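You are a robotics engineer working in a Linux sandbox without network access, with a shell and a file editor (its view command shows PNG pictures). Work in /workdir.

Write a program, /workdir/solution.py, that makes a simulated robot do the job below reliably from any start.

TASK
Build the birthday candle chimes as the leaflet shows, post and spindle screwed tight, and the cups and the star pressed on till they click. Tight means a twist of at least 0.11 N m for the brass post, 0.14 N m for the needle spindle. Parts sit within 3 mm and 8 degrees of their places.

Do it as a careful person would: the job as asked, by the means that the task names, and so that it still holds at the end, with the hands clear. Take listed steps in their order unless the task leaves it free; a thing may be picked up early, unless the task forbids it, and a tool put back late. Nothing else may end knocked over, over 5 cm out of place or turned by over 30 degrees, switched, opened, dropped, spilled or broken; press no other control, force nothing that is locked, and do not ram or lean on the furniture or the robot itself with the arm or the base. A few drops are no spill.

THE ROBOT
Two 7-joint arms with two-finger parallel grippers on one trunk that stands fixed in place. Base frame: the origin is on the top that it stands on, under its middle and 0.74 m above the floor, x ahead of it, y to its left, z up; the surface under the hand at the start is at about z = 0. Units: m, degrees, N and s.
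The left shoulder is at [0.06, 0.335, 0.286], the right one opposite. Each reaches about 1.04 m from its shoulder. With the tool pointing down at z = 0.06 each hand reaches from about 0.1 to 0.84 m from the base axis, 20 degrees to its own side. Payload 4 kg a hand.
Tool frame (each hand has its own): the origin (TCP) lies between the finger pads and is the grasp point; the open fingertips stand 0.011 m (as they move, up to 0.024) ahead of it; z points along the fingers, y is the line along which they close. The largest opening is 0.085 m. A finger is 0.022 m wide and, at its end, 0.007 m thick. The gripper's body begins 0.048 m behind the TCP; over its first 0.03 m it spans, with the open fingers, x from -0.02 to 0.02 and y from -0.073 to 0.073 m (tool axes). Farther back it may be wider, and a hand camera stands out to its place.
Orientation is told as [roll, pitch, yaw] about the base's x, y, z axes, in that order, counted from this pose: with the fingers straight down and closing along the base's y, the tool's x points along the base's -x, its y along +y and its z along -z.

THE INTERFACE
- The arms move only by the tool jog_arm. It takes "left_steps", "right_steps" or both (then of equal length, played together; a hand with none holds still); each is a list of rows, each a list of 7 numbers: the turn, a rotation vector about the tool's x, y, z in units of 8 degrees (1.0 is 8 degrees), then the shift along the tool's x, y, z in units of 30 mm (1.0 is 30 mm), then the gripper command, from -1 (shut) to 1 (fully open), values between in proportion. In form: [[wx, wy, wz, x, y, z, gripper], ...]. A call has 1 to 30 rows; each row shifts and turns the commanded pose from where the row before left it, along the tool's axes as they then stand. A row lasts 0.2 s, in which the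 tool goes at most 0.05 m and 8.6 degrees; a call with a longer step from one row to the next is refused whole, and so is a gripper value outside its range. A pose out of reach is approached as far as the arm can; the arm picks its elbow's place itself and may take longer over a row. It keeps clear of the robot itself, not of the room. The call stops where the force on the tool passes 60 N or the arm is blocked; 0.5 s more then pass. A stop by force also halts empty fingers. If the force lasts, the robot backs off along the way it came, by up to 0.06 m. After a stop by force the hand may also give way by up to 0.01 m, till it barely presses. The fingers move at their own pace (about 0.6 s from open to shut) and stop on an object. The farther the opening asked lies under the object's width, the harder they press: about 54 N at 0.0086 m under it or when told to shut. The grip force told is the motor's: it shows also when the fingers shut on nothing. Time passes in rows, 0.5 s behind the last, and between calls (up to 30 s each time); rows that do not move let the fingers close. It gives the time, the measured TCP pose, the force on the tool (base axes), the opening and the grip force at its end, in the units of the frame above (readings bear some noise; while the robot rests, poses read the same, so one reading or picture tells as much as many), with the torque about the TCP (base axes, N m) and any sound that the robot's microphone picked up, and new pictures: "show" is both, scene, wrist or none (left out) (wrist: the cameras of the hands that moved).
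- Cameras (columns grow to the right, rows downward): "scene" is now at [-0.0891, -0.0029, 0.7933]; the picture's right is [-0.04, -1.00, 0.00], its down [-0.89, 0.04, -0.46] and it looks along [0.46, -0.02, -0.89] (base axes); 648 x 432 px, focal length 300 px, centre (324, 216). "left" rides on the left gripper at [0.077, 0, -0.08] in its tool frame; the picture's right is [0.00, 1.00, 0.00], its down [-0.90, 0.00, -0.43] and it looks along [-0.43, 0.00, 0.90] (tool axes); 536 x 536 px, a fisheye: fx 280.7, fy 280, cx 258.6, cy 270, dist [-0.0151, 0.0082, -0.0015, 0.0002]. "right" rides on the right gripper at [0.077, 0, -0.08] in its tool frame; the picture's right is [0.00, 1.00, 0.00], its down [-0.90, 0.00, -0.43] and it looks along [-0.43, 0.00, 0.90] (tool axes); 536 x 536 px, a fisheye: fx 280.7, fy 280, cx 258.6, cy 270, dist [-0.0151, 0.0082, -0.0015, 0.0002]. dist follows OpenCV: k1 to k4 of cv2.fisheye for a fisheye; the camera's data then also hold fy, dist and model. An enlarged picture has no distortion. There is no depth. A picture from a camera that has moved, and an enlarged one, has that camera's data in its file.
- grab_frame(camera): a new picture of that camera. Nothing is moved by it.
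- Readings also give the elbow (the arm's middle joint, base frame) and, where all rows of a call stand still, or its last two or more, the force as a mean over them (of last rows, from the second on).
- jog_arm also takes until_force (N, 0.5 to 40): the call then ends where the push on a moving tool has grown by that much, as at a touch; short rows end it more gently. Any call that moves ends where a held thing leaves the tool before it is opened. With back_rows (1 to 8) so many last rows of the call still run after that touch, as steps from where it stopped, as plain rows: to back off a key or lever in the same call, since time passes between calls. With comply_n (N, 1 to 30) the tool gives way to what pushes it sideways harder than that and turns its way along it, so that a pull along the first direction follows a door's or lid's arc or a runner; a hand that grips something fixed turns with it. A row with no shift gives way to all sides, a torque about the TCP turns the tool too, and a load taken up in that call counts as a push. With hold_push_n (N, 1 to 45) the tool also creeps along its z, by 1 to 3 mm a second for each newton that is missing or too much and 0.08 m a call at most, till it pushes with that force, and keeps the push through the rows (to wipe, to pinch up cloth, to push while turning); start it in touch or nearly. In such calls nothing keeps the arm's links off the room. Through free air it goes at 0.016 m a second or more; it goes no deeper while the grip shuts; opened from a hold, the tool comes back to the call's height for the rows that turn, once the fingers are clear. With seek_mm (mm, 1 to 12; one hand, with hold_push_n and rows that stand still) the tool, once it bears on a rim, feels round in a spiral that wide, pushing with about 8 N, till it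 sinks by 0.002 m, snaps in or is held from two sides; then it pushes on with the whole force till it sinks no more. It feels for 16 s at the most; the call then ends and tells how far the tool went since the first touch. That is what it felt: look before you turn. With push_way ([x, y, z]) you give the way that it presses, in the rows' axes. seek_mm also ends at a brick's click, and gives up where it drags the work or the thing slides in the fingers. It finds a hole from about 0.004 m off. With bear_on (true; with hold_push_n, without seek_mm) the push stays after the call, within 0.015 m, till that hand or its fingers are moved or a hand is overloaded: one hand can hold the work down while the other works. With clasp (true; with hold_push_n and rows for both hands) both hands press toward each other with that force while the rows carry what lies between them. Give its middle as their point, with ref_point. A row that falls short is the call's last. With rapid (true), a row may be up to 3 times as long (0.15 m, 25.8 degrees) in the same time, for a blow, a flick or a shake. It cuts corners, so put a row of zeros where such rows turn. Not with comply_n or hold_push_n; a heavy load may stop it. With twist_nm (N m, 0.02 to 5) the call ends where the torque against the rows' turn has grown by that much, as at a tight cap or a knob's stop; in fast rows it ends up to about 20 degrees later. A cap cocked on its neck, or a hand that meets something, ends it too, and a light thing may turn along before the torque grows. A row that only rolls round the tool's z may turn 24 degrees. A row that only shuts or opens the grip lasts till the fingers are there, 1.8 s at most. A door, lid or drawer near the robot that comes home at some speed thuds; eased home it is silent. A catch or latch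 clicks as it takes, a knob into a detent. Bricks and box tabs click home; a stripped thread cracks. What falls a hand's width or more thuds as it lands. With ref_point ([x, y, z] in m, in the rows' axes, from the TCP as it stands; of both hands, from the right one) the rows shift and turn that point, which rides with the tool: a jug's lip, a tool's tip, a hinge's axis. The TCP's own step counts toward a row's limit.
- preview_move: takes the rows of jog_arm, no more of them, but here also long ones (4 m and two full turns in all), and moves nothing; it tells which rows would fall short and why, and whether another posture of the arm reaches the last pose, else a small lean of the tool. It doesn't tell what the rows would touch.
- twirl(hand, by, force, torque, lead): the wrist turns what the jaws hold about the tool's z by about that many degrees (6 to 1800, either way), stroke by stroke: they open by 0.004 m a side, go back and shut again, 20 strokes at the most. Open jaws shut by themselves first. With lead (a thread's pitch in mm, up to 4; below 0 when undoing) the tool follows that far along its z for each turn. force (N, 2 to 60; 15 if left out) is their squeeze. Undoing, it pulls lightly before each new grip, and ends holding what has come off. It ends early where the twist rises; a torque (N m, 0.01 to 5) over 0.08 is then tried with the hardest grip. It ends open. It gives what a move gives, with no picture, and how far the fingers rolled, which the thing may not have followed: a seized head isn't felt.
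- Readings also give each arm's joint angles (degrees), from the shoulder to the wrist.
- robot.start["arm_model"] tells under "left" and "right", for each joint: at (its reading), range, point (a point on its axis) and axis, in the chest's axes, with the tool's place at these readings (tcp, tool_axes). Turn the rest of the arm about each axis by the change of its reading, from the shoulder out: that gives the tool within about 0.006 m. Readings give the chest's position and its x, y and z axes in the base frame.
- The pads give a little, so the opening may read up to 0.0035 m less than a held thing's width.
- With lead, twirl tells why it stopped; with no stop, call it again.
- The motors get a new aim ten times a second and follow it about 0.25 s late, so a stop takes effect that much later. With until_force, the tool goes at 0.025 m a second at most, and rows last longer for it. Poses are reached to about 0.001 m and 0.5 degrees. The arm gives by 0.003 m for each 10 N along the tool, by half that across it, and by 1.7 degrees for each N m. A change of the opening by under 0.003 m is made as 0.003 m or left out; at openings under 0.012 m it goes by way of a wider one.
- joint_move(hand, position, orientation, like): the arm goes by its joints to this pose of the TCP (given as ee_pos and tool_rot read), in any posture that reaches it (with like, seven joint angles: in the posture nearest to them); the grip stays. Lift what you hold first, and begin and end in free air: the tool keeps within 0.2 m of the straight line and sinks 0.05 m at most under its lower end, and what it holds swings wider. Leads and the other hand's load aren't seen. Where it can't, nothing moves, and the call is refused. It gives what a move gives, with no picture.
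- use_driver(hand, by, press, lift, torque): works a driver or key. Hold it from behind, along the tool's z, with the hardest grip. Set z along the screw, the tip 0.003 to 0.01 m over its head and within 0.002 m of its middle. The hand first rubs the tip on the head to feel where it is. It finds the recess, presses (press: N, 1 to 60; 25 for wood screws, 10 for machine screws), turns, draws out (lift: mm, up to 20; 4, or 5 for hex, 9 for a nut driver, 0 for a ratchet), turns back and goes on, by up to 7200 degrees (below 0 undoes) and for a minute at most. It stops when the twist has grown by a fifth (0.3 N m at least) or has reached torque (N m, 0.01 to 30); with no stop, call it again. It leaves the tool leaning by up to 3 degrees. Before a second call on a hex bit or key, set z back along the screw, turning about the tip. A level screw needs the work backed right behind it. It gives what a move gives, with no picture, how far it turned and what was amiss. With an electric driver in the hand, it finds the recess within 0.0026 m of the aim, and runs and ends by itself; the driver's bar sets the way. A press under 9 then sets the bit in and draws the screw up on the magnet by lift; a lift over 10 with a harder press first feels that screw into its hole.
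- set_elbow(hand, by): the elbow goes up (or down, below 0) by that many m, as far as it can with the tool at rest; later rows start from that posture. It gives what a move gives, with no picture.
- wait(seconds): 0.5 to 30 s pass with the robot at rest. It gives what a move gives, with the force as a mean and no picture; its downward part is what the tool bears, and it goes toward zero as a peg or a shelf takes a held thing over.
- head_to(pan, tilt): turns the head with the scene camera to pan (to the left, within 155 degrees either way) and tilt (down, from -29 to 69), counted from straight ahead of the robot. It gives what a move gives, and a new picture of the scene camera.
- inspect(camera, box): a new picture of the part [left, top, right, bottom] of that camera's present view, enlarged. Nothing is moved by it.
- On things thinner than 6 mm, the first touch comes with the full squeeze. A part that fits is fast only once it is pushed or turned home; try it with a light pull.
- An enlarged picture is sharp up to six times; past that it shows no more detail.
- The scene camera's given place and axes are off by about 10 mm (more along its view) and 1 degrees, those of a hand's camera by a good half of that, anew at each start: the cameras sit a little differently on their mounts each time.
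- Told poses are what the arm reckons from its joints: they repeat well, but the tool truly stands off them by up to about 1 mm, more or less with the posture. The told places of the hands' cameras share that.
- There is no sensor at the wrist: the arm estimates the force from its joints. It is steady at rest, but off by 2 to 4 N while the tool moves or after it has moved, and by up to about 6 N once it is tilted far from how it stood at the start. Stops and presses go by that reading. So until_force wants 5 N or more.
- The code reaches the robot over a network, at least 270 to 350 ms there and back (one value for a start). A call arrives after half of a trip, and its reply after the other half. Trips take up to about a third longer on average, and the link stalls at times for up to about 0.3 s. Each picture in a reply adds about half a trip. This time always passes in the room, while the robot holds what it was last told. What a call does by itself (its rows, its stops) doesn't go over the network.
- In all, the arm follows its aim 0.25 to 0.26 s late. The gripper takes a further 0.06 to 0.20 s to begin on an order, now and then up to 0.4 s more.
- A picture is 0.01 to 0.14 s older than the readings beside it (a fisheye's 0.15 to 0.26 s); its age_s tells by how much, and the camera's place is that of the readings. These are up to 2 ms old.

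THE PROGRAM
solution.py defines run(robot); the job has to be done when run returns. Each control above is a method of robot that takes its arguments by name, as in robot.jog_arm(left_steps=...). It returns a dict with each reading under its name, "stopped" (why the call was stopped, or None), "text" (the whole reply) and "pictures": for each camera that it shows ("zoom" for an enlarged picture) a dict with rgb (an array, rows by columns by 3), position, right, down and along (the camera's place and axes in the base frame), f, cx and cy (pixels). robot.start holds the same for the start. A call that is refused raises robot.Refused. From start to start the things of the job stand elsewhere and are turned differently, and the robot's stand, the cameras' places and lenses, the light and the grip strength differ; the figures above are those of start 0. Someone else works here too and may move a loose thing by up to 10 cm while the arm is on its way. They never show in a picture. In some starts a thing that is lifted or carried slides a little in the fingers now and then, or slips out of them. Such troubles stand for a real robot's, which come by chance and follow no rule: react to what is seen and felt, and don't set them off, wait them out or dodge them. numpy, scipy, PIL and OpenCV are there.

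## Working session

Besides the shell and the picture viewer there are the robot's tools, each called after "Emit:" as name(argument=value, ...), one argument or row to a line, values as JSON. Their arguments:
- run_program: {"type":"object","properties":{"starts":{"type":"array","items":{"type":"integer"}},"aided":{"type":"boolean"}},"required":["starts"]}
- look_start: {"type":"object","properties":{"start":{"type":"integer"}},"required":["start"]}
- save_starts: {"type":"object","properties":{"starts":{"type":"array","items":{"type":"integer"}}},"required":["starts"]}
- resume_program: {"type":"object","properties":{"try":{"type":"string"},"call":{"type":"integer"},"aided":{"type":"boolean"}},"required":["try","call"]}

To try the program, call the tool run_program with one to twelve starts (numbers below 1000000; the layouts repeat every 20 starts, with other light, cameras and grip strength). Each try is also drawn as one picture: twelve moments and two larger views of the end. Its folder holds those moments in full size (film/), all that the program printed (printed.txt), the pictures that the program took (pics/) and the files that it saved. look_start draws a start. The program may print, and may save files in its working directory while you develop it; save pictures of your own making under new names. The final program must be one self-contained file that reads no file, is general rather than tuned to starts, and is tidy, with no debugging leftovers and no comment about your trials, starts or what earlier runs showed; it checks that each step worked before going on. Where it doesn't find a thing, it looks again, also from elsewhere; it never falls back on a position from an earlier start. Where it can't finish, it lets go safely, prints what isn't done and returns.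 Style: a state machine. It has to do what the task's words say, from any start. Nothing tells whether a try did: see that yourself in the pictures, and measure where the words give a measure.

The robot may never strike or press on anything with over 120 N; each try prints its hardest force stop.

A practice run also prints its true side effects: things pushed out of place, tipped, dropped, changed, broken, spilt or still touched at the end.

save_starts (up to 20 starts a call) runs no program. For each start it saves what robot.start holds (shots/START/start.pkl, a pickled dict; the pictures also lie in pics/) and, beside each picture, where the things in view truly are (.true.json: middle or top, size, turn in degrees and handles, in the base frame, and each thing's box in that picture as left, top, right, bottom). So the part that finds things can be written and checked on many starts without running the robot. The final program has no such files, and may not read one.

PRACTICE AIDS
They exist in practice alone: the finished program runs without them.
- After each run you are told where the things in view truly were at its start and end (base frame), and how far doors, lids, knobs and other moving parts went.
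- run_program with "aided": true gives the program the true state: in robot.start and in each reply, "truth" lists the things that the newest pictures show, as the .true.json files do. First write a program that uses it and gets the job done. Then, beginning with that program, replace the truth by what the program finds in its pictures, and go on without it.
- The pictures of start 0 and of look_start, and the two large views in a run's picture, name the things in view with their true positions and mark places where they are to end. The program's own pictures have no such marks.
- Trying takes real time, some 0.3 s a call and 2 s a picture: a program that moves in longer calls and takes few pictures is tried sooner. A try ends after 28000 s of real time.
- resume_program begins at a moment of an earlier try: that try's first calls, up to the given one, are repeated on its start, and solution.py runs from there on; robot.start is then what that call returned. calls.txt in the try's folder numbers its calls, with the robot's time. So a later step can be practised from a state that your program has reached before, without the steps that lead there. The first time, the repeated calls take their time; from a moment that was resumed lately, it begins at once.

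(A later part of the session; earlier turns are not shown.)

```bash
cd /workdir; cat dev/src/g_hand* dev/src/h_plan*
```

```text
# The hands

ROOM = 9  # how many mm wider than a part the fingers open
NEAR = 35  # how many mm short of a part the hand stops for a last look
LIFT = 0.03  # how far a part is lifted straight up before it is carried


class Trouble(Exception):
    """Something did not go as planned."""


def fingertip(opening):
    """How many mm the fingertips stand ahead of the TCP."""
    return np.interp(opening, [21, 38, 60, 85], [23.5, 22.7, 19.1, 10.9])


class Hand:
    """Boxes in the tool's frame that hold the hand between two openings, its load and all that is behind them.

    A box is given by its least and greatest x, its least and greatest y to either side, and its front.
    """

    def __init__(self, closed, opened, load=None):
        inner, outer, tip = closed / 2, opened / 2, fingertip(closed)
        boxes = [(-11, 11, inner, outer + 7.5, tip), (-7.5, 7.5, inner, outer + 14, tip - 6.5),
                 (-14, 14, inner, outer + 32, tip - 38), (-22, 22, -77, 77, -46),
                 (-58, 102, -20, 20, -78), (-42, 42, -42, 42, -95), (-47, 82, -52, 52, -126)]
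        self.boxes = np.array(boxes, np.float32) * MM
        if load is not None:
            (left, _, _), (right, side, front) = load.min(0), np.maximum(load, load * [1, -1, 1]).max(0)
            self.boxes = np.vstack([self.boxes, np.float32([left, right, -side, side, front])])
        self.corners = np.array([(x, side * y, box[4]) for box in self.boxes
                                 for x in box[:2] for y in box[2:4] for side in (1, -1)])

    def corners_at(self, tools):
        return self.corners @ np.swapaxes(tools[..., :3, :3], -1, -2) + tools[..., None, :3, 3]

    def gaps(self, tools, points):
        """For each pose of the tool, how far the nearest of the points lies outside the boxes."""
        gaps, points = [], np.float32(points.T)
        for some in np.array_split(np.float32(tools), len(tools) // 20 + 1):
            x, y, z = np.moveaxis(np.swapaxes(some[:, :3, :3], 1, 2) @ (points - some[:, :3, 3:]), 1, 0)
            y = np.abs(y)
            outside = (functools.reduce(np.maximum, (x0 - x, x - x1, y0 - y, y - y1, z - front))
                       for x0, x1, y0, y1, front in self.boxes)
            gaps.append(np.maximum(functools.reduce(np.minimum, outside), -0.41 - z).min(1, initial=1))
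        return np.concatenate(gaps)

    def way_up(self, tool, obstacles):
        """The pose, or one behind it, from which the hand rises best clear of things, and the gap that it keeps."""
        backs = np.array([tool @ at(0, 0, -distance) for distance in range(0, 101 if tool[2, 2] > -0.998 else 1, 20)])
        columns = np.array([[raised(pose, height) for height in np.arange(0, 0.2, 0.02)] for pose in backs])
        gaps = self.gaps(columns.reshape(-1, 4, 4), obstacles).reshape(len(backs), -1)
        gaps = np.minimum(gaps.min(1), np.minimum.accumulate(gaps[:, 0] - min(gaps[0, 0] - 0.008, 0)))
        best = np.minimum(gaps, 0.008).argmax()
        return backs[best], gaps[best]

    def hides(self, points, eye):
        hidden = np.zeros(len(points), bool)
        for (x0, x1, y0, y1, front), side in itertools.product(self.boxes[:4], (1, -1)):
            near, far, _ = through_box(points, eye, np.array([x0 - MM, side * (y0 - MM / 2), -0.08]),
                                       np.array([x1 + MM, side * (y1 + MM), front + MM]))
            hidden |= far > near
        return hidden


def crowding(margin):
    """No cost from a margin of 1 upward, and an endless one where there is no margin."""
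    return np.where(margin > 0, 2 * (1 - np.minimum(margin, 1)) ** 2, np.inf)


def lean_and_yaw(tool):
    lean = swing(-Z, tool[:3, 2])
    return lean, heading(Rotation.from_rotvec(-lean).apply(-tool[:3, 0]))


def stepped(start, end, shift, turn):
    """Poses on the straight way to the end, at most so many mm and degrees apart."""
    twist, (far, round_) = between(start, end), apart(start, end)
    count = max(1, math.ceil(far / shift), math.ceil(round_ / turn))
    return [nudge(start, twist * k / count) for k in range(1, count + 1)]


class Arm:
    UPPER, FORE, HAND = 0.421, 0.3145, 0.3095
    CRUISE = 0.125

    def __init__(self, robot, side):
        self.robot, self.side, self.sign = robot, side, 1 if side == "left" else -1
        self.shoulder = np.array([0.06, 0.335 * self.sign, 0.286])
        self.home = frame([0.24, 0.71 * self.sign, 0.36]) @ turned("z", 180) @ DOWN
        self.opening, self.load, self.held = 85, None, None
        self.snapped = self.cramped = self.calibrated = False
        self.note(robot.start)
        self.lens = robot.start["pictures"][side]
        axes = Rotation.from_matrix(np.transpose([self.lens[axis] for axis in ("right", "down", "along")]))
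        self.camera = inv(self.pose) @ frame(self.lens["position"], axes.as_matrix())

    def note(self, reply):
        """Takes in a reply's readings."""
        def reading(name):
            return np.array(reply[f"{self.side}_{name}"], float)

        self.pose = frame(reading("ee_pos"), rot("xyz", reading("tool_rot"))) @ DOWN
        self.width, self.squeeze = reading("width") / MM, reading("finger_force")
        self.force, self.torque = reading("contact_force"), reading("ft_torque")
        self.swivel, self.roll = self.sign * reading("joint angles")[[2, 6]]
        self.snapped |= bool(re.search(r"heard:.*(snap|click)", reply.get("text", "")))
        if self.load:
            self.load.pose = self.pose @ self.held
            if self.squeeze < 4 or self.width < self.opening + 0.5:
                lost, self.load = self.load, None
                raise Trouble(f"the {lost.kind.name} has left the fingers")

    def close_on(self, grip):
        self.open_to(grip.width - grip.squeeze)
        if self.squeeze < 5 or abs(self.width - grip.width) > 3:
            raise Trouble(f"the fingers closed to {self.width:.0f} mm instead of {grip.width:.0f} mm")

    def take(self, part, grasp):
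        """Counts the part as held. Closing has centred it between the fingers."""
        self.load, self.held = part, inv(grasp)
        self.held[[0, 2], 3] += (inv(self.pose) @ part.pose @ grasp)[[0, 2], 3]

    @property
    def hand(self):
        return Hand(self.width, self.width, apply(self.held, self.load.kind.shape.points) if self.load else None)

    # Moving

    def row(self, turn=(0, 0, 0), shift=(0, 0, 0), opening=None):
        grip = (self.opening if opening is None else opening) / 42.5 - 1
        return [float(value) for value in (*np.divide(turn, 8), *np.divide(shift, 30), grip)]

    def rows(self, path, shift, turn):
        poses = [self.pose]
        for end in path:
            poses += stepped(poses[-1], end, shift, turn)
        twists = (between(HERE, inv(a) @ b) for a, b in zip(poses, poses[1:]))
        return [self.row(np.degrees(twist[3:]), twist[:3] / MM) for twist in twists]

    def jog(self, rows, **options):
        """Plays the rows. Tells why they were stopped, if they were."""
        for first in range(0, len(rows), 30):
            reply = self.robot.jog_arm(**{f"{self.side}_steps": rows[first:first + 30]}, **options)
            self.note(reply)
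            if "out of reach" in reply["text"] or "leant on" in reply["text"]:
                self.cramped = True
                raise Trouble(f"the {self.side} arm has no room to go on")
            if reply["stopped"]:
                return reply["stopped"]
        return None

    def move(self, *path, pace=46):
        stopped = self.jog(self.rows(path, pace, 8.3))
        if not stopped and max(apart(self.pose, path[-1])) > 3:
            stopped = self.jog(self.rows(path[-1:], pace, 8.3))
        if stopped or max(apart(self.pose, path[-1])) > 5:
            raise Trouble(f"the {self.side} hand did not get there: {stopped or 'it fell short'}")

    def settle(self, goal):
        """Goes to a goal close by, and once more if it misses by much."""
        self.move(goal, pace=8)
        if norm(between(self.pose, goal)[:2]) > 0.35 * MM:
            self.move(goal)

    def feel(self, *path, pace=1.5, force=6):
        """Goes along the path till the tool touches something. Tells whether it did."""
        return bool(self.jog(self.rows(path, pace, 2), until_force=force))

    def rolls(self, degrees):
        count = math.ceil(abs(degrees) / 23.9)
        return [self.row(turn=(0, 0, degrees / count)) for _ in range(count)]

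    def push(self, force, **options):
        """Presses straight down."""
        self.jog([self.row()] * 5, hold_push_n=force, push_way=(-self.pose[2, :3]).tolist(), **options)

    def ease(self, force):
        """Rises till the tool presses down with little more than that force."""
        for _ in range(3):
            if self.force[2] > force + 5:
                self.jog(self.rows([raised(self.pose, 0.25 * MM * (self.force[2] - force))], 8, 8))

    def open_to(self, opening):
        if opening != self.opening:
            self.opening = opening
            self.jog([self.row()])

    def let_go(self, opening):
        self.load = None
        self.open_to(opening)

    def back_off(self):
        self.move(self.pose @ at(0, 0, -NEAR), pace=12)

    def twist_about(self, axis):
        """The torque on the resting tool about an upright axis through the point."""
        return (self.torque + np.cross(self.pose[:3, 3] - axis, self.force))[2]

    # Finding the way

    def wrist(self, tools):
        return tools[..., :3, 3] - self.HAND * tools[..., :3, 2] - self.shoulder

    def wrist_angles(self, tools):
        """How far the wrist is bent and rolled when the elbow is up."""
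        wrist = self.wrist(tools)
        reach, way = norm(wrist, axis=-1, keepdims=True), unit(wrist)
        along = (self.UPPER ** 2 - self.FORE ** 2 + reach ** 2) / (2 * reach)
        forearm = wrist - along * way - unit(Z - way * way[..., 2:]) * np.sqrt(np.maximum(self.UPPER ** 2 - along ** 2, 0))
        hinge = np.cross(tools[..., :3, 2], forearm)
        return angle(forearm, tools[..., :3, 2]), heading([(hinge * tools[..., :3, k]).sum(-1) for k in (1, 0)])

    def strain(self, tools):
        """How awkward each pose of the tool is for the arm; endless where it is out of reach."""
        wrist, (bend, roll) = self.wrist(tools), self.wrist_angles(tools)
        reach = norm(wrist, axis=-1)
        margins = [(reach - 0.25) / 0.06, (0.73 - reach) / 0.07, (112 - bend) / 25, bend / 30, (165 - abs(roll)) / 45,
                   (norm(wrist[..., :2], axis=-1) - 0.04) / 0.12,
                   (wrist[..., 0] + np.maximum(self.sign * wrist[..., 1] - 0.1, 0)) / 0.15]
        return crowding(np.array(margins)).sum(0)

    def effort(self, tools):
        """The strain of working at each pose, which includes coming down to it."""
        above = tools.copy()
        above[..., 2, 3] = np.maximum(tools[..., 2, 3] + 0.06, 0.17)
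        return (self.strain(tools) + self.strain(above)) / 2

    def arc(self, start, end, turn, via_upright):
        """Poses at cruising height or over it that carry the wrist round the shoulder, while the tool turns so far."""
        (lean, yaw), (last_lean, _) = lean_and_yaw(start), lean_and_yaw(end)
        first, last = (complex(*self.wrist(pose)[:2]) for pose in (start, end))
        poses = []
        for share in np.linspace(0, 1, 11):
            weights = np.clip(np.array([1 - share, share]) * (1 + via_upright) - via_upright, 0, 1)
            leaning = Rotation.from_rotvec(weights @ [lean, last_lean]).as_matrix()
            pose = frame(turn=leaning @ rot("z", yaw + share * turn)) @ DOWN
            wrist = first * (last / first) ** share
            pose[:3, 3] = self.shoulder + [wrist.real, wrist.imag, 0] + self.HAND * pose[:3, 2]
            pose[2, 3] = start[2, 3] + share * (end[2, 3] - start[2, 3])
            poses.append(raised(pose, max(0, self.CRUISE - self.hand.corners_at(pose)[:, 2].min())))
        return np.array(poses)

    def best_arc(self, start, end):
        """The arc that strains the arm least and keeps the wrist's roll in range."""
        def cost(option):
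            poses, turn, via_upright = option
            rolls = np.unwrap(self.wrist_angles(np.concatenate([[self.pose], poses, [end]]))[1], period=360)
            beyond = np.abs(self.roll + rolls - rolls[0]).max() - 150
            return np.minimum(self.strain(poses), 6).mean() + max(beyond, 0) / 15 + abs(turn) / 900 + 0.5 * via_upright

        least = wrap(lean_and_yaw(end)[1] - lean_and_yaw(start)[1])
        ways = itertools.product((least, least + 360, least - 360), (False, True))
        return min(((self.arc(start, end, *way), *way) for way in ways), key=cost)[0]

    def way(self, goal, obstacles):
        """Poses that lead up, over the things and down to the goal."""
        hand = self.hand
        start, end = (hand.way_up(pose, obstacles)[0] for pose in (self.pose, goal))
        arc = self.best_arc(start, end)
        for height in np.arange(0.1, 0.44, 0.02):
            arc[:, 2, 3] = np.maximum(arc[:, 2, 3], height)
            poses = np.array([pose for a, b in zip(arc, arc[1:]) for pose in stepped(a, b, 25, 12)] + [arc[0]])
            if hand.gaps(poses, obstacles[obstacles[:, 2] > 0.09]).min() > 0.015:
                break
        path = [self.pose]
        for pose in start, *arc, end, goal:
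            if max(apart(path[-1], pose)) > 12 or pose is goal:
                path.append(pose)
        return path[1:]

    def rise(self, height, obstacles):
        """Goes up clear of things, to that height or as far as it can."""
        clear = self.hand.way_up(self.pose, obstacles)[0]
        with contextlib.suppress(Trouble):
            self.jog(self.rows([clear, raised(clear, max(0, height - clear[2, 3]))], 30, 8.3))

    def unwind(self, goal, obstacles):
        """Brings the arm back into its elbow-up posture, high above the table and toward the goal."""
        self.rise(0.4, obstacles)
        if self.pose[2, 3] < 0.3:
            raise Trouble(f"the {self.side} hand cannot rise")
        way = float(np.clip(heading(self.wrist(goal)), -50, 50))
        place = [*(self.shoulder[:2] + ring(0.42, way)[0]).tolist(), 0.4]
        self.note(self.robot.joint_move(hand=self.side, position=place, orientation=[0, 0, wrap(180 + way)],
                                        like=[-self.sign * way, 15, 0, 75, 0, 90, 0]))
        self.cramped = False

    def route(self, goal, obstacles):
        """The way to the goal, if the arm can go it."""
        if self.cramped or abs(self.swivel) > 55 and not self.load:
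            self.unwind(goal, obstacles)
        path = self.way(goal, obstacles)
        with contextlib.suppress(self.robot.Refused):
            preview = self.robot.preview_move(**{f"{self.side}_steps": self.rows(path, 1000, 90)})
            if "every row is in reach" in preview["text"]:
                return path
        return None

    def travel(self, goals, obstacles):
        """Goes to the first of the goals that it can reach, and tells which that is."""
        for _ in range(2):
            for number, goal in enumerate(goals):
                path = self.route(goal, obstacles)
                if path:
                    self.move(*path)
                    return number
            self.cramped = True
        raise Trouble(f"the {self.side} arm finds no way there")

    # Looking

    def vantage(self, spot, distance, slant, yaw, lean=0):
        """The tool's pose from which the camera sees the spot so far off and so many degrees toward the fingers."""
        seen = self.camera[:3, 3] + distance * rot("y", -slant) @ Z
        return frame(spot) @ turned("yz", [-lean, yaw]) @ DOWN @ frame(-seen)

    def look(self, spot, span):
        """An enlarged picture of what lies about the spot."""
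        local = apply(inv(self.pose @ self.camera), spot)
        rays = (local[:2] + ring(span / 2 * math.sqrt(2), [45, 135, 225, 315])) / max(local[2], 0.02)
        pixels = unit(rays) * np.arctan(norm(rays, axis=1, keepdims=True)) * self.lens["f"] + (self.lens["cx"], self.lens["cy"])
        size = min(self.lens["rgb"].shape[:2])
        half = int(np.clip(np.abs(pixels - pixels.mean(0)).mean(), size / 12, size / 2))
        column, row = np.clip(pixels.mean(0), half, size - half).astype(int).tolist()
        reply = self.robot.inspect(camera=self.side, box=[column - half, row - half, column + half, row + half])
        picture = reply["pictures"]["zoom"]
        return View(picture["rgb"], self.pose @ self.camera, picture["f"], (picture["cx"] - 0.5, picture["cy"] - 0.5),
                    [(Hand(self.width, self.width), self.pose)])


# Planning grasps

Plan = namedtuple("Plan", "cost arm grip grasp place")
Plan.__doc__ = """How to pick a part up: the tool's pose in the part's frame, and at the seat if it can go there."""
TURNS = np.arange(0, 360, 15)
SLANTS = -60, -52, -45, -30, -15, 0, 15, 30, 45, 52, 60, 68, 75, 90


def grasp(grip, turn, slant, across, depth):
    """The tool's pose in a part's frame.

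    The tool is turned about the part's axis and slanted from it. The middle of the gripped
    stretch lies so many mm across the pads and so deep between them.
    """
    return (at(0, 0, (grip.low + grip.high) / 2) @ turned("yz", [slant, turn]) @ DOWN
            @ at(-across, 0, depth - fingertip(grip.width)))


def from_the_top(grip, turn):
    return grasp(grip, turn, 0, 0, (grip.high - grip.low) / 2)


@functools.cache
def grasps(kind, slants):
    """The tool's poses in the part's frame by turn and style, and what each costs for being a poor hold."""
    grip, points = kind.grip, kind.shape.points
    stretch = np.linspace(grip.low, grip.high, 20)[:, None] * MM * Z
    styles, costs = [], []
    for slant, across, depth in itertools.product(slants, (0, -4, 4, -7, 7, -9, 9), (-1, 0.5, 2, 3, 4.5, 6, 8, 12)):
        style = grasp(grip, 0, slant, across, depth)
        x, _, z = apply(inv(style), stretch).T / MM
        inset = np.minimum(11 - np.abs(x), fingertip(grip.width) - z)
        covered = np.clip(inset / 4, 0, 1).mean() * max(1, (grip.high - grip.low) / 16)
        if covered > 0.3:
            styles.append(style)
            costs.append(2 * max(0, 1 - covered) + (across / 12) ** 2 + 0.3 * (slant < 0))
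    tools = np.array([turned("z", turn) for turn in TURNS])[:, None] @ styles
    hand, gaps = Hand(grip.width + 6, grip.width + ROOM), np.full(tools.shape[:2], -1.0)
    for row, turn in enumerate(TURNS):
        if turn in grip.turns:
            own = apply(turned("z", -turn), points)
            own[np.abs(own[:, 1]) < (grip.width / 2 + 0.3) * MM, 1] = 0
            gaps[row] = hand.gaps(np.array(styles), own) if kind.period or not row else gaps[0]
    return tools, costs + crowding((gaps - 0.3 * MM) / (2 * MM))


class Surroundings:
    """What the hand has to keep clear of."""

    def __init__(self, things, cards):
        self.things = things
        points = np.vstack([np.zeros((0, 3)), *(thing.points for thing in things)])
        self.sides = np.array([points[:, 1].min(initial=0) - 0.02, points[:, 1].max(initial=0) + 0.02])
        self.wall = cards[:, 0].min(initial=0.55) + 0.2
        self.points = np.vstack([points[points[:, 2] > 2 * MM], cards])
        self.coarse = self.points[np.unique(np.round(self.points / 0.008), axis=0, return_index=True)[1]]

    def near(self, spot):
        """The points that a hand at the spot could meet: all close ones, and fewer of the tall far ones."""
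        distances = norm(self.coarse - spot, axis=1)
        far = (distances > 0.05) & (distances < 0.45) & (self.coarse[:, 2] > max(0.026, spot[2] - 0.04))
        return np.vstack([self.points[norm(self.points - spot, axis=1) < 0.055], self.coarse[far]])

    def costs(self, arm, grip, tools, costs=0):
        """What it costs to have the hand on a part at each of the poses; endless where it cannot be.

        Nothing is known of the table beyond the kit's sides, so the hand keeps high there if it can.
        """
        hand, lean = Hand(grip.width, grip.width + ROOM), angle(tools[..., :3, 2], -Z)
        corners = hand.corners_at(tools)
        beyond = np.maximum(self.sides[0] - corners[..., 1], corners[..., 1] - self.sides[1]) * (corners[..., 2] < 0.14)
        costs = (costs + arm.effort(tools) + np.where(lean < 80, (lean / 50) ** 2, np.inf)
                 + crowding((self.wall - 0.06 - (arm.wrist(tools) + arm.shoulder)[..., 0]) / 0.08)
                 + (beyond.max(-1).clip(0) / 0.05) ** 2 + ((0.08 - corners[..., 0].min(-1)).clip(0) / 0.05) ** 2)
        gaps = corners[..., 2].min(-1)
        hopeful = (gaps > 0) & np.isfinite(costs)
        if hopeful.any():
            spot = apply(tools[hopeful][costs[hopeful].argmin()], 0.015 * Z)
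            heights = corners[hopeful][..., 2] - ground(self.things, corners[hopeful])
            gaps[hopeful] = np.minimum(heights.min(-1), hand.gaps(tools[hopeful], self.near(spot)))
        return costs + crowding(hopeful * (gaps - 0.7 * MM) / (3.5 * MM))

    def hemmed_in(self, grip, tool):
        """What it costs that there is little room to come down to the tool's pose, or to lift a part from it."""
        hand = Hand(grip.width, grip.width + ROOM)
        gap = min(hand.way_up(pose, self.coarse)[1] for pose in (tool @ at(0, 0, -NEAR), raised(tool, LIFT)))
        return np.clip((0.006 - gap) / 0.003, 0, 6)


def alike(tools, tool):
    """Which of the poses are turned nearly as the one."""
    return (tools[..., :3, :3] * tool[:3, :3]).sum((-1, -2)) > 1 + 2 * math.cos(math.radians(25))


def best_apart(costs, tools, count):
    """The indices of up to so many cheap poses, no two of them turned nearly alike."""
    costs = costs.copy()
    for _ in range(count):
        best = np.unravel_index(costs.argmin(), costs.shape)
        if np.isfinite(costs[best]):
            yield best
            costs[alike(tools, tools[best])] = np.inf


def easiest(arm, tools, costs):
    """The few best of the tool's poses. Of two that cost the same, the one with less rolling comes first."""
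    return [tools[best] for best in best_apart(costs + abs(arm.wrist_angles(tools)[1] - arm.roll) / 300, tools, 4)]


def spins(kind):
    """Which turns about its axis a part may have in its seat."""
    return TURNS % 90 == 0 if kind.period else TURNS >= 0


def levelled(part):
    """The part's pose. A turned part is taken to lie with its y axis level."""
    axis = part.pose[:3, 2]
    return part.pose if part.kind.period else frame(part.pose[:3, 3], rot("yz", [angle(axis, Z), heading(axis)]))


def plans(arm, part, seat, around):
    """Grasps that suit both where the part lies and its seat."""
    grip, (tools, costs) = part.kind.grip, grasps(part.kind, SLANTS)
    picks, places = levelled(part) @ tools, raised(seat.pose, seat.step.loose * MM) @ tools
    picking = around.costs(arm, grip, picks, costs)
    placing = around.costs(arm, grip, places, np.where(np.isfinite(picking.min(0)), 0, np.inf))
    first, last = arm.wrist_angles(picks)[1], arm.wrist_angles(places)[1]
    both = picking[:, None] + placing + (abs(first - arm.roll)[:, None] + abs(last - first[:, None])) / 400
    turns = np.arange(len(TURNS))
    both[~spins(part.kind)[turns - turns[:, None]]] = np.inf
    for turn, style in best_apart(both.min(1), picks, 4):
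        costs = both[turn, :, style]
        pick, place = picks[turn, style], places[costs.argmin(), style]
        cost = costs.min() + around.hemmed_in(grip, pick) + around.hemmed_in(grip, place)
        yield Plan(cost, arm, grip, inv(part.pose) @ pick, place)


def pinch(tip, points):
    """The width and the tool's pose for fingertips there, and how poor the hold is. None if the pads would not hold."""
    x, y, z = apply(inv(tip), points).T / MM
    met, near = (abs(x) < 8) & (z < -1.5), (abs(x) < 13) & (z < 1)
    if not met.any() or not 10 < np.ptp(y[near]) < np.ptp(y[met]) + 1:
        return None
    low, high = y[met].min(), y[met].max()
    first, second = (np.c_[x, z][met & (abs(y - side) < 0.8)].mean(0) for side in (low, high))
    skew = norm(first - second) / (high - low)
    tool = tip @ at(0, (low + high) / 2, -fingertip(high - low))
    return (high - low, tool, 4 * skew + ((first + second)[0] / 16) ** 2) if skew < 0.25 else None


def pinches(arm, part, around):
    """Grasps wherever the pads meet a part from opposite sides. They serve to lay it elsewhere."""
    points, found = part.points, []
    for lean in 0, 25, -25, 40, -40:
        for turn in TURNS:
            foot = frame([*part.middle[:2], points[:, 2].min()]) @ turned("z", turn)
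            if np.isinf(arm.effort(foot @ turned("y", lean) @ DOWN @ at(0, 0, -28))):
                continue
            for across, height in itertools.product(range(-36, 37, 4), (2.5, 5, 9, 14.5, 17)):
                hold = pinch(foot @ at(across, 0, height + abs(lean) / 6) @ turned("y", lean) @ DOWN, points)
                if hold:
                    grip, tool = Grip(0, 0, hold[0], 4), hold[1]
                    cost = around.costs(arm, grip, tool[None], hold[2] + (across / 25) ** 2 + height % 12 / 10)[0]
                    found.append(Plan(cost, arm, grip, inv(part.pose) @ tool, None))
        if any(plan.cost < 3 for plan in found):
            break
    if found:
        for best, in best_apart(np.array([plan.cost for plan in found]), np.array([plan.grasp for plan in found]), 4):
            plan = found[best]
            yield plan._replace(cost=plan.cost + around.hemmed_in(plan.grip, part.pose @ plan.grasp))


def retakes(arms, lying, seat, around):
    """For a part that lies in the open: an arm, a pose of its tool on the part that suits the seat, and the cost."""
    grip, (tools, costs) = lying.kind.grip, grasps(lying.kind, SLANTS)
    picks = levelled(lying) @ tools
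    lowest = Hand(grip.width, grip.width + ROOM).corners_at(picks)[..., 2].min(-1)
    costs = costs + crowding((lowest - 0.7 * MM) / (3.5 * MM)) + (angle(picks[..., :3, 2], -Z) / 50) ** 2
    for arm in arms:
        placing = around.costs(arm, grip, seat.pose @ tools[spins(lying.kind)], np.where(costs.min(0) < 9, 0, np.inf))
        for best in best_apart(costs + placing.min(0), picks, 3):
            yield arm, picks[best], (costs + placing.min(0))[best]


def open_spots(radius, around):
    """Level spots among the kit with room for a part of that radius, and what each costs for being crowded."""
    spots = np.mgrid[0.18:0.46:0.03, around.sides[0] + 0.06:around.sides[1] - 0.06:0.03, :1].reshape(3, -1).T
    rims = ground(around.things, spots[:, None] + np.c_[ring(radius + 0.015, TURNS), 0 * TURNS])
    spots[:, 2] = rims[:, 0]
    spots = spots[(np.ptp(rims, axis=1) == 0) & (spots[:, 2] < 0.02)]
    low, tall = (np.array([norm((around.coarse - spot)[around.coarse[:, 2] > spot[2] + height, :2], axis=1).min(initial=1)
                           for spot in spots]) for height in (0.002, 0.12))
    return spots, crowding((low - radius) / 0.04) + 2 * crowding(tall / 0.14)


def lay_downs(arm, arms, turn, seat, around):
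    """Poses of the tool that put the held part, so turned, down where and so heading that it is easy to take up."""
    kind, hold = arm.load.kind, Grip(0, 0, arm.width, 0)
    spots, costs = open_spots(kind.shape.radius, around)
    places = np.array([frame(spot) for spot in spots]).reshape(-1, 1, 4, 4) @ [turned("z", yaw) for yaw in TURNS]
    tools = places @ resting(kind, turn, 0) @ inv(arm.held)
    lying = Thing(kind, resting(kind, nearest_rest(kind, frame(turn=turn))[:3, :3], 0))
    again = list(retakes(arms, lying, seat, around))
    rough = functools.reduce(np.minimum, (cost + other.effort(places @ pick) for other, pick, cost in again), 20)
    hopeful = np.argsort((rough + costs[:, None] + arm.effort(tools)).min(1))[:25]
    costs = [costs[k] + around.costs(arm, hold, raised(tools[k], 4 * MM))
             + functools.reduce(np.minimum, (around.costs(other, kind.grip, places[k] @ raised(pick, 5 * MM), cost)
                                             for other, pick, cost in again), 20) for k in hopeful]
    return easiest(arm, tools[hopeful], np.array(costs)) if costs else []
```

```bash
cd /workdir; cat dev/src/i_job*
```

```text
# The job

State = Enum("State", "CALIBRATE SURVEY CHOOSE FIND PLAN APPROACH PICK CARRY INSERT SET_DOWN CHECK "
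                      "PRESS SCREW TIGHTEN INSPECT RECOVER FINISH DONE")

SEEN = 0.36  # the least score of a fit that shows a part to be there
SEARCH_ORDER = BRACKET, WHEEL, POST, CANDLE, BELL, CUP, SPINDLE, STAR
STANCES = (-95, 15, 0.27), (-30, -8, 0.27), (30, 0, 0.19), (95, 15, 0.27)  # yaw, lean and distance of a camera
RELAY = 5  # what it costs to lay a part elsewhere first
STROKE = 280  # degrees that the wrist rolls at a time; both threads go about 1 mm a turn
TRIES = 12  # rounds without progress after which the job is given up


class Job:
    """The state machine. Each state is a method that does its work and names the next state."""

    def __init__(self, robot):
        self.robot = robot
        self.arms = Arm(robot, "left"), Arm(robot, "right")
        self.things, self.cards = [], np.zeros((0, 3))
        self.base = self.part = self.seat = self.chosen = self.lay = None
        self.views = []
        self.surveys = self.tries = self.progress = 0

    def run(self):
        state = State.CALIBRATE
        while state is not State.DONE:
            try:
                state = getattr(self, state.name.lower())()
            except (Trouble, self.robot.Refused) as trouble:
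                print(f"{state.name.lower()}: {trouble}")
                self.tries += 1
                state = State.RECOVER if self.tries < TRIES else State.FINISH

    # What is known

    def of_kind(self, kind):
        return [thing for thing in self.things if thing.kind is kind]

    def others(self, part):
        return [thing for thing in self.things if thing is not part and thing is not self.arm.load]

    def around(self, part=None):
        return Surroundings(self.others(part), self.cards)

    def assembly(self):
        return [self.base, *(thing for thing in self.things if thing.seat)]

    def shift_assembly(self, old, new):
        """Moves the base and all that is on it, as one of these things was seen to have moved."""
        for thing in self.assembly():
            thing.pose = new @ inv(old) @ thing.pose

    def correct(self, thing, pose):
        """Takes in where a thing of the assembly was seen: the base may have slid, and the thing may have turned."""
        self.shift_assembly(HERE, frame((apply(pose, thing.kind.shape.middle) - thing.middle) * [1, 1, 0]))
        if thing.kind.period:
            thing.pose = frame(thing.pose[:3, 3], rot("z", heading(pose[:, 0])))

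    def refit(self, thing, views, shift, tilt):
        """Fits a thing of the assembly. The wheel and the star are free to turn."""
        prior = known_to(shift, [tilt, tilt, 6 if thing.kind.period else 0.1], lever=thing.middle - thing.pose[:3, 3])
        others = [other for other in self.things if other is not thing]
        return max((fit(thing.kind.shape, thing.pose @ turned("z", yaw), prior, views, others)
                    for yaw in ((0, -15, 15) if thing.kind in (WHEEL, STAR) else (0,))), key=lambda found: found.score)

    def sits(self, part, view):
        found = self.refit(part, [view], 1.5, 3)
        off = apply(found.pose, part.kind.shape.middle) - part.middle
        return found.score > SEEN and norm(off) < 3 * MM and angle(found.pose[:3, 2], Z) < 8

    def unseat(self, part, views):
        part.pose, part.seat = self.refit(part, views, 6, 15).pose, None
        raise Trouble(f"the {part.kind.name} does not sit in its place")

    def in_place(self, step):
        return [part for part in self.of_kind(step.kind) if part.seat and (part.fast or not step.hold)]

    # Getting about

    def use(self, arm):
        """Changes to that arm, after parking the other."""
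        if arm is not self.arm:
            self.go(self.arm.home)
            self.arm = arm

    def go(self, *goals):
        return self.arm.travel(goals, self.around().coarse)

    def sight(self, y):
        """Looks over a stretch of the table from high above."""
        self.go(frame([0.283, y, 0.33]) @ turned("z", 180) @ DOWN)
        views = [self.arm.look([x, y + aside, 0], 0.28) for x in (0.2, 0.45) for aside in (-0.125, 0.125)]
        return Sight(views, np.array([0.33, y]), 0.27)

    def watch(self, thing, distance, slant, earlier=()):
        """Takes the camera to where it sees the thing well, and from another side than in the earlier views."""
        arm, others, spot = self.arm, self.others(thing), thing.middle
        tools = np.array([arm.vantage(spot, distance + more, slant, yaw) for more in (0, 0.06, 0.12) for yaw in TURNS])
        eyes, marks = (tools @ arm.camera)[:, :3, 3], thing.points[::len(thing.points) // 20]
        costs = (arm.strain(tools) + crowding((arm.hand.gaps(tools, self.around().coarse) - 0.015) / 0.02)
                 + 10 * (norm(eyes - spot, axis=1) - distance)
                 + [4 * hidden(marks, eye, [(other.kind.shape, other.pose) for other in others]).mean() for eye in eyes])
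        for view in earlier:
            costs += crowding(0.01 + angle(eyes - spot, view.eye - spot) / 60)
        self.go(*easiest(arm, tools, costs))

    def close_up(self, thing):
        return self.arm.look(thing.middle, max(0.07, 2.5 * thing.kind.shape.radius))

    def bases(self):
        """Looks for the base over the middle of the table, then to either side. Yields its poses and views."""
        for y in 0, 0.2, -0.2:
            for base, views in discover(BASE, 1, BASE.rests, [self.sight(y)], []):
                yield frame(base.pose[:3, 3] * [1, 1, 0], rot("z", heading(base.pose[:, 0]))), views
        raise Trouble("the base is not to be seen")

    def find_base(self):
        for pose, views in self.bases():
            moved = frame(pose[:3, 3], self.base.pose[:3, :3])
            if self.follow_base(views, 12, [moved @ turned("z", yaw) for yaw in sorted(range(-90, 90, 15), key=abs)]):
                return

    def follow_base(self, views, shift, guesses=None):
        """Finds the base with all that is on it, up to so many mm from where it is expected. Tells if it is there."""
        shape, prior = joined(self.assembly()), known_to([shift, shift, 0.01], [0.01, 0.01, 4])
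        fits = [fit(shape, guess, prior, views, [self.arm.load] * bool(self.arm.load), shift * MM)
                for guess in guesses or [self.base.pose]]
        best = max(found.score for found in fits)
        if best > SEEN:
            self.shift_assembly(self.base.pose, next(found.pose for found in fits if found.score > best - 0.01))
        return best > SEEN

    def take_hold(self, grip, options):
        """Puts the open hand round the seated part. The options give poses in the part's frame and their costs for an arm."""
        part = self.part
        offers = [(arm, *options(arm)) for arm in self.arms]
        arm, tools, costs = min(offers, key=lambda offer: offer[2].min() + (offer[0] is not self.arm))
        self.use(arm)
        goals = easiest(arm, part.pose @ tools, costs)
        arm.open_to(grip.width + ROOM + 6 * (grip.width < 10))
        grasp = inv(part.pose) @ goals[self.go(*(goal @ at(0, 0, -NEAR) for goal in goals))]
        found = self.refit(part, [self.close_up(part)], [2, 2, 0.7], 1)
        if found.score < SEEN - 0.1:
            self.find_base()
            raise Trouble(f"the {part.kind.name} is not where it was")
        self.correct(part, found.pose)
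        self.reach_in(part.pose @ grasp)
        return grasp

    def from_above(self, arm):
        hold = self.part.seat.step.hold
        tools = np.array([from_the_top(hold, turn) for turn in hold.turns])
        return tools, self.around(self.part).costs(arm, hold, self.part.pose @ tools)

    def reach_in(self, tool):
        """Goes the last stretch to a part, gently."""
        arm = self.arm
        if arm.feel(tool @ at(0, 0, -0.7 * NEAR), tool, pace=2.5, force=8):
            if apart(arm.pose, tool)[0] > 3.5:
                raise Trouble("the fingers met something on their way")
            arm.move(raised(arm.pose, 0.7 * MM))

    def release(self):
        self.arm.let_go(self.arm.width + ROOM)
        self.arm.back_off()

    # States that look

    def calibrate(self):
        """Learns from pictures of the base how each hand's camera sits."""
        self.use(self.arms[1])
        self.base = Thing(BASE, next(self.bases())[0])
        self.things = [self.base]
        for arm in reversed(self.arms):
            if not arm.calibrated:
                self.use(arm)
                spot, views = self.base.middle, []
                for yaw, lean, distance in STANCES:
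                    yaw += heading(arm.shoulder - spot)
                    self.go(*(arm.vantage(spot, distance + 0.02 + more, 15, yaw, lean) for more in (0, 0.05, 0.1)))
                    views.append(arm.look(spot, 0.21))
                error, pose, scores = calibration(views, self.base.pose)
                if min(scores) < SEEN:
                    raise Trouble("the pictures of the base do not agree")
                arm.camera, arm.calibrated, self.base.pose = arm.camera @ error, True, pose
        return State.SURVEY

    def survey(self):
        """Looks over the whole table for the parts that are not known, each time from other places."""
        shift = (0, 0.1, -0.1)[self.surveys % 3]
        sights = []
        for y in (0.16, 0.48, -0.48, -0.16)[::self.arm.sign]:
            self.use(self.arms[y < 0])
            sights.append(self.sight(y + shift))
        self.cards = np.vstack([sight.card_points() for sight in sights])
        for kind in SEARCH_ORDER:
            missing = kind.count - len(self.of_kind(kind))
            rests = tuple({*kind.usual, *kind.rests}) if self.surveys else kind.usual
            for part, views in discover(kind, missing, rests, sights, self.things) if missing else []:
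                part.pose = locate(kind, part.pose, views, self.things).pose
                self.things.append(part)
            if not self.surveys:
                self.things += holders(kind, self.of_kind(kind), sights, self.things)
        self.surveys += 1
        return State.CHOOSE

    def find(self):
        """Looks down on the part and its neighbours, for they may have been moved."""
        part, kind = self.part, self.part.kind
        self.watch(part, 0.26, 0)
        wide = self.arm.look(part.middle, 0.32)
        for other in self.others(part):
            if other.kind.grip and not other.seat and norm((other.middle - part.middle)[:2]) < 0.13:
                found = locate(other.kind, other.pose, [wide], [t for t in self.others(other) if t is not part])
                other.pose = found.pose if found.score > SEEN else other.pose
        sights, others, fits = [Sight([wide], part.middle, 0.17)], self.others(part), []
        for rests in kind.usual, kind.rests:
            guesses = [part, *(thing for thing, _ in discover(kind, 1, rests, sights, others))]
            fits += [(locate(kind, guess.pose, [view], others), view) for guess in guesses for view in [self.close_up(guess)]]
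            found, view = max(fits, key=lambda option: option[0].score)
            if found.score > SEEN + 0.1:
                break
        if found.score < SEEN:
            self.things.remove(part)
            raise Trouble(f"no {kind.name} lies where one was expected")
        part.pose, self.views = found.pose, [view]
        return State.PLAN

    def check(self):
        """Looks whether the part sits where it was put, from up to three sides."""
        part = self.part
        views = [self.close_up(part)]
        while not self.sits(part, views[-1]):
            if len(views) == 3:
                self.unseat(part, views)
            self.watch(part, 0.2, 30, views)
            self.follow_base([self.arm.look(self.base.middle, 0.22)], 8)
            views.append(self.close_up(part))
        return State.CHOOSE

    def inspect(self):
        """Looks the finished chimes over from three sides."""
        views = []
        for _ in range(3):
            self.watch(self.of_kind(SPINDLE)[0], 0.26, 45, views)
            views.append(self.arm.look(self.base.middle + 0.1 * Z, 0.3))
        self.follow_base(views, 4)
        for part in self.assembly()[1:]:
            if not part.fast and not any(self.sits(part, view) for view in views):
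                self.part = part
                self.unseat(part, views)
        return State.FINISH

    # States that decide

    def choose(self):
        """Takes up the first of the leaflet's steps that is not done."""
        progress = sum(bool(thing.seat) + thing.fast for thing in self.things)
        self.tries = 0 if progress > self.progress else self.tries + 1
        self.progress, self.chosen = max(progress, self.progress), None
        if self.tries >= TRIES:
            return State.FINISH
        for step in STEPS:
            for part in self.of_kind(step.kind):
                if part.seat and step.hold and not part.fast:
                    self.part = part
                    return State.SCREW if step.twist else State.PRESS
            seats = [Seat(step, carrier, n) for carrier in self.of_kind(step.carrier) for n in range(len(step.places))]
            seats = [seat for seat in seats if seat not in [thing.seat for thing in self.things]]
            loose = [part for part in self.of_kind(step.kind) if not part.seat]
            if seats and not loose:
                return State.SURVEY
            if seats:
                spans = {(arm, part): max(norm((t.middle - arm.shoulder)[:2]) for t in (part, self.base)) + len(part.failures)
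                         for arm in self.arms for part in loose}
                arm, self.part = min(spans, key=lambda pair: spans[pair] + 0.08 * (pair[0] is not self.arm))
                self.seat = max(seats, key=lambda seat: norm(seat.pose[:3, 3] - arm.shoulder))
                self.use(arm)
                return State.FIND
        return State.INSPECT

    def options(self, around):
        """The plans for the part, the best first. Those that only lay it elsewhere come after the good ones."""
        def cost(plan):
            return (plan.cost + (plan.arm is not self.arm) + (plan.place is None) * (RELAY + 2 * part.moves)
                    + 1.5 * sum(alike(failure, plan.grasp) for failure in part.failures))

        part = self.part
        direct = sorted((plan for arm in self.arms for plan in plans(arm, part, self.seat, around)), key=cost)
        good, poor = [plan for plan in direct if cost(plan) <= RELAY], [plan for plan in direct if cost(plan) > RELAY]
        yield from good
        yield from sorted(poor + [plan for arm in self.arms for plan in pinches(arm, part, around)], key=cost)

    def plan(self):
        """Chooses the arm and the grasp."""
        part, around = self.part, self.around(self.part)
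        for plan in self.options(around):
            self.use(plan.arm)
            goals = [part.pose @ plan.grasp] + [plan.place] * (plan.place is not None)
            if all(plan.arm.route(goal, around.coarse) for goal in goals):
                self.chosen = plan
                return State.APPROACH
        self.arm.cramped = True
        raise Trouble(f"there is no way to grasp the {part.kind.name}")

    # States that move a part

    def approach(self):
        """Stops short of the part and looks again, from close by."""
        part, plan, arm, others = self.part, self.chosen, self.arm, self.others(self.part)
        arm.open_to(plan.grip.width + ROOM)
        self.go(part.pose @ plan.grasp @ at(0, 0, -NEAR))
        self.views.append(self.close_up(part))
        rough = locate(part.kind, part.pose, self.views, others).pose
        found = fit(part.kind.shape, rough, known_to([1, 1, 0.3], 1, lever=part.middle - rough[:3, 3]), self.views[-1:], others, 2 * MM)
        if found.score < SEEN:
            raise Trouble(f"the {part.kind.name} is no longer there")
        part.pose = found.pose
        if np.isfinite(self.around(part).costs(arm, plan.grip, (part.pose @ plan.grasp)[None])[0]):
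            return State.PICK
        if len(self.views) > 3:
            raise Trouble(f"the {part.kind.name} is hard to get at")
        return State.PLAN

    def pick(self):
        part, plan, arm = self.part, self.chosen, self.arm
        self.reach_in(part.pose @ plan.grasp)
        arm.close_on(plan.grip)
        self.lay = part.pose[:3, :3]
        arm.take(part, plan.grasp)
        for either in self.arms:
            either.snapped = False
        arm.move(raised(arm.pose, LIFT), pace=6)
        return State.SET_DOWN if plan.place is None else State.CARRY

    def carry(self):
        """Brings the part over its seat, and makes sure on the way that the base still stands where it did."""
        part, seat, arm = self.part, self.seat, self.arm
        for last in False, True:
            tools = np.array([seat.pose @ turned("z", turn) @ inv(arm.held) for turn in TURNS[spins(part.kind)]])
            goals = easiest(arm, tools, self.around().costs(arm, self.chosen.grip, raised(tools, (seat.step.loose + 2) * MM)))
            top = max(thing.points[:, 2].max() for thing in self.assembly())
            height = max(top + 0.015 - seat.pose[2, 3], (seat.step.entry + 25) * MM, 0.06 * (seat.carrier is self.base))
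            self.go(*(raised(goal, height) for goal in goals))
            if last or self.follow_base([arm.look(seat.carrier.middle, 0.22)], 8):
                return State.INSERT
            self.find_base()

    def aim(self):
        """Sees how the part sits in the fingers and where its carrier stands. Gives the part's pose in its seat."""
        part, seat, arm, carrier = self.part, self.seat, self.arm, self.seat.carrier
        view, lever = self.close_up(part), apply(arm.pose, 0.018 * Z) - part.pose[:3, 3]
        still, slid = (fit(part.kind.shape, part.pose, known_to(shift, turn, arm.pose, lever), [view], reach=reach * MM)
                       for shift, turn, reach in [([1, 0.3, 0.7], [0.7, 3, 0.7], 3), ([5, 0.4, 5], [1, 15, 1], 8)])
        found = slid if slid.score > still.score + 0.08 else still
        if found.score > SEEN - 0.1:
            part.pose, arm.held = found.pose, inv(arm.pose) @ found.pose
        found = self.refit(carrier, [self.close_up(carrier)], [2, 2, 0.5], 2 if carrier.kind in (BRACKET, WHEEL) else 0.2)
        pose = seat.pose
        if found.score > SEEN - 0.1:
            self.correct(carrier, found.pose)
            pose = found.pose @ seat.step.places[seat.number]
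        spin = heading((inv(pose) @ tipped(part.pose, part.pose[:3, 2], Z))[:, 0])
        return pose @ turned("z", spin - wrap(spin, 90) * bool(part.kind.period))

    def insert(self):
        """Lowers the part into its seat by touch. Where it catches on the rim, it feels round for the way in."""
        part, seat, step, arm = self.part, self.seat, self.seat.step, self.arm
        caught = (step.loose + max(2.5, 0.35 * (step.entry - step.loose))) * MM
        for _ in range(3):
            arm.move(raised(arm.pose, (seat.pose - part.pose)[2, 3] + (step.entry + 15) * MM), pace=15)
            pose = self.aim()
            tool = pose @ inv(arm.held)
            arm.settle(raised(tool, (step.entry + 3) * MM))
            arm.feel(raised(tool, (step.loose - 4) * MM))
            if (part.pose - pose)[2, 3] > caught or step.entry - step.loose < 4:
                arm.push(8, seek_mm=3)
            if (part.pose - pose)[2, 3] < caught:
                yaw = heading((pose if part.kind.period else seat.pose)[:, 0])
                arm.load, part.seat, part.pose = None, seat, frame(seat.pose[:3, 3] + step.loose * MM * Z, rot("z", yaw))
                self.release()
                return State.CHECK
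        raise Trouble(f"the {part.kind.name} does not go in")

    def set_down(self):
        arm = self.arm
        self.part = arm.load
        self.part.moves += 1
        goals = lay_downs(arm, self.arms, self.lay, self.seat, self.around())
        goal = goals[self.go(*(raised(goal, 0.02) for goal in goals))]
        arm.feel(raised(goal, -3 * MM))
        self.release()
        return State.CHOOSE

    # States that fasten a part

    def clicked(self):
        return any(arm.snapped for arm in self.arms)

    def press(self):
        """Presses the part down harder and harder till it clicks. A cup that was not heard is tried with a pull."""
        part, hold = self.part, self.part.seat.step.hold
        self.take_hold(hold, self.from_above)
        arm = self.arm
        arm.close_on(hold)
        idle = arm.force[2]
        for force in 12, 22, 32, 45:
            if not self.clicked():
                arm.push(force)
        if not self.clicked():
            arm.feel(raised(arm.pose, -4 * MM), pace=0.7, force=8)
        arm.ease(idle)
        part.fast = self.clicked()
        if not part.fast and part.kind is CUP:
            part.fast = arm.feel(raised(arm.pose, 4 * MM), pace=0.7, force=5)
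            arm.feel(raised(arm.pose, -5 * MM), pace=0.7, force=10)
        if part.fast:
            part.pose[2, 3] = part.seat.pose[2, 3]
        if part.kind is STAR:
            self.square_star()
        self.release()
        if not part.fast:
            raise Trouble(f"the {part.kind.name} did not click")
        return State.CHOOSE

    def square_star(self):
        """Turns the held star, and the wheel with it, to stand along the bracket."""
        star, arm = self.part, self.arm
        turn = wrap(heading(self.of_kind(BRACKET)[0].pose[:, 0]) - heading(star.pose[:, 0]), 180)
        if abs(arm.roll - turn) > 160:
            turn -= math.copysign(180, turn)
        arm.jog(arm.rolls(-turn))
        for thing in star, star.seat.carrier:
            thing.pose = thing.pose @ turned("z", turn)

    def screw(self):
        """Runs the part down its thread in long strokes, with a grip that slips when it is down."""
        part, step = self.part, self.part.seat.step
        self.take_hold(step.hold, self.from_above)
        arm, axis, wide = self.arm, self.arm.pose[:3, 3], self.arm.opening
        axis = np.r_[part.pose[:2, 3], axis[2]]
        strokes = math.ceil(1.25 * step.loose * 360 / STROKE)
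        for stroke in range(strokes):
            arm.jog(arm.rolls(-STROKE / 2 - arm.roll))
            upright = tipped(arm.pose, arm.pose[:3, 2], -Z)
            arm.move(frame(axis - step.loose * MM * stroke / strokes * Z, upright[:3, :3]))
            arm.close_on(step.hold)
            arm.jog([arm.row(shift=(0, 0, 1))] + arm.rolls(STROKE))
            arm.open_to(wide)
        part.pose[2, 3] = part.seat.pose[2, 3]
        arm.move(arm.pose @ at(0, 0, -60), pace=15)
        return State.TIGHTEN

    def tighten(self):
        """Turns the part by its collar in small steps, till the twist is well over what is asked."""
        part, step = self.part, self.part.seat.step
        grip, (tools, costs) = step.kind.grip._replace(squeeze=9), grasps(step.kind, (0, 25, 30, 35))

        def strokes(arm):
            spots = self.around(part).costs(arm, grip, part.pose @ tools, costs)
            return tools, np.mean([np.roll(spots, turns, 0) for turns in range(4)], 0)

        grasp = self.take_hold(grip, strokes)
        arm = self.arm
        idle = []
        for _ in range(4):
            twists = []
            for turn in range(0, 49, 3):
                arm.move(part.pose @ turned("z", -turn) @ grasp)
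                (idle if turn <= 12 else twists).append(arm.twist_about(part.middle))
                if turn == 12:
                    arm.close_on(grip)
                if len(twists) >= 3 and np.mean(twists[-3:]) - np.mean(idle) > step.twist + 0.13:
                    part.fast = True
                    self.release()
                    return State.CHOOSE
            arm.open_to(grip.width + ROOM)
            arm.move(*(part.pose @ turned("z", -turn) @ grasp for turn in range(40, -1, -8)))
        raise Trouble(f"the {part.kind.name} still turns")

    # States that end

    def recover(self):
        """Gets the hand clear and free, then lets the job go on from what is known."""
        arm, part = self.arm, self.part
        arm.note(self.robot.wait(seconds=1))
        if self.chosen:
            part.failures.append(self.chosen.grasp)
            self.chosen = None
        if arm.load:
            arm.jog(arm.rows([raised(arm.pose, LIFT)], 8, 8))
            return State.SET_DOWN
        if arm.squeeze > 4:
            arm.open_to(arm.width + ROOM)
        if part and not part.seat:
            height = (part.points[:, 2] - ground(self.things, part.points)).min()
            part.pose = raised(part.pose, -height * (height > 0.02))
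        arm.rise(min(arm.pose[2, 3] + 0.05, 0.3), self.around().coarse)
        return State.CHOOSE if all(arm.calibrated for arm in self.arms) else State.CALIBRATE

    def finish(self):
        """Lets go, takes the hand away and tells what is not done."""
        arm = self.arm
        with contextlib.suppress(Trouble, self.robot.Refused):
            if arm.load:
                arm.feel(raised(arm.pose, -arm.pose[2, 3]), pace=3)
        with contextlib.suppress(Trouble, self.robot.Refused):
            if arm.squeeze > 4:
                self.release()
            self.go(arm.home)
        for step in STEPS:
            missing = step.kind.count - len(self.in_place(step))
            if missing:
                print(f"Not done: {step.kind.name}, {missing} of {step.kind.count}.")
        return State.DONE


def run(robot):
    Job(robot).run()
```

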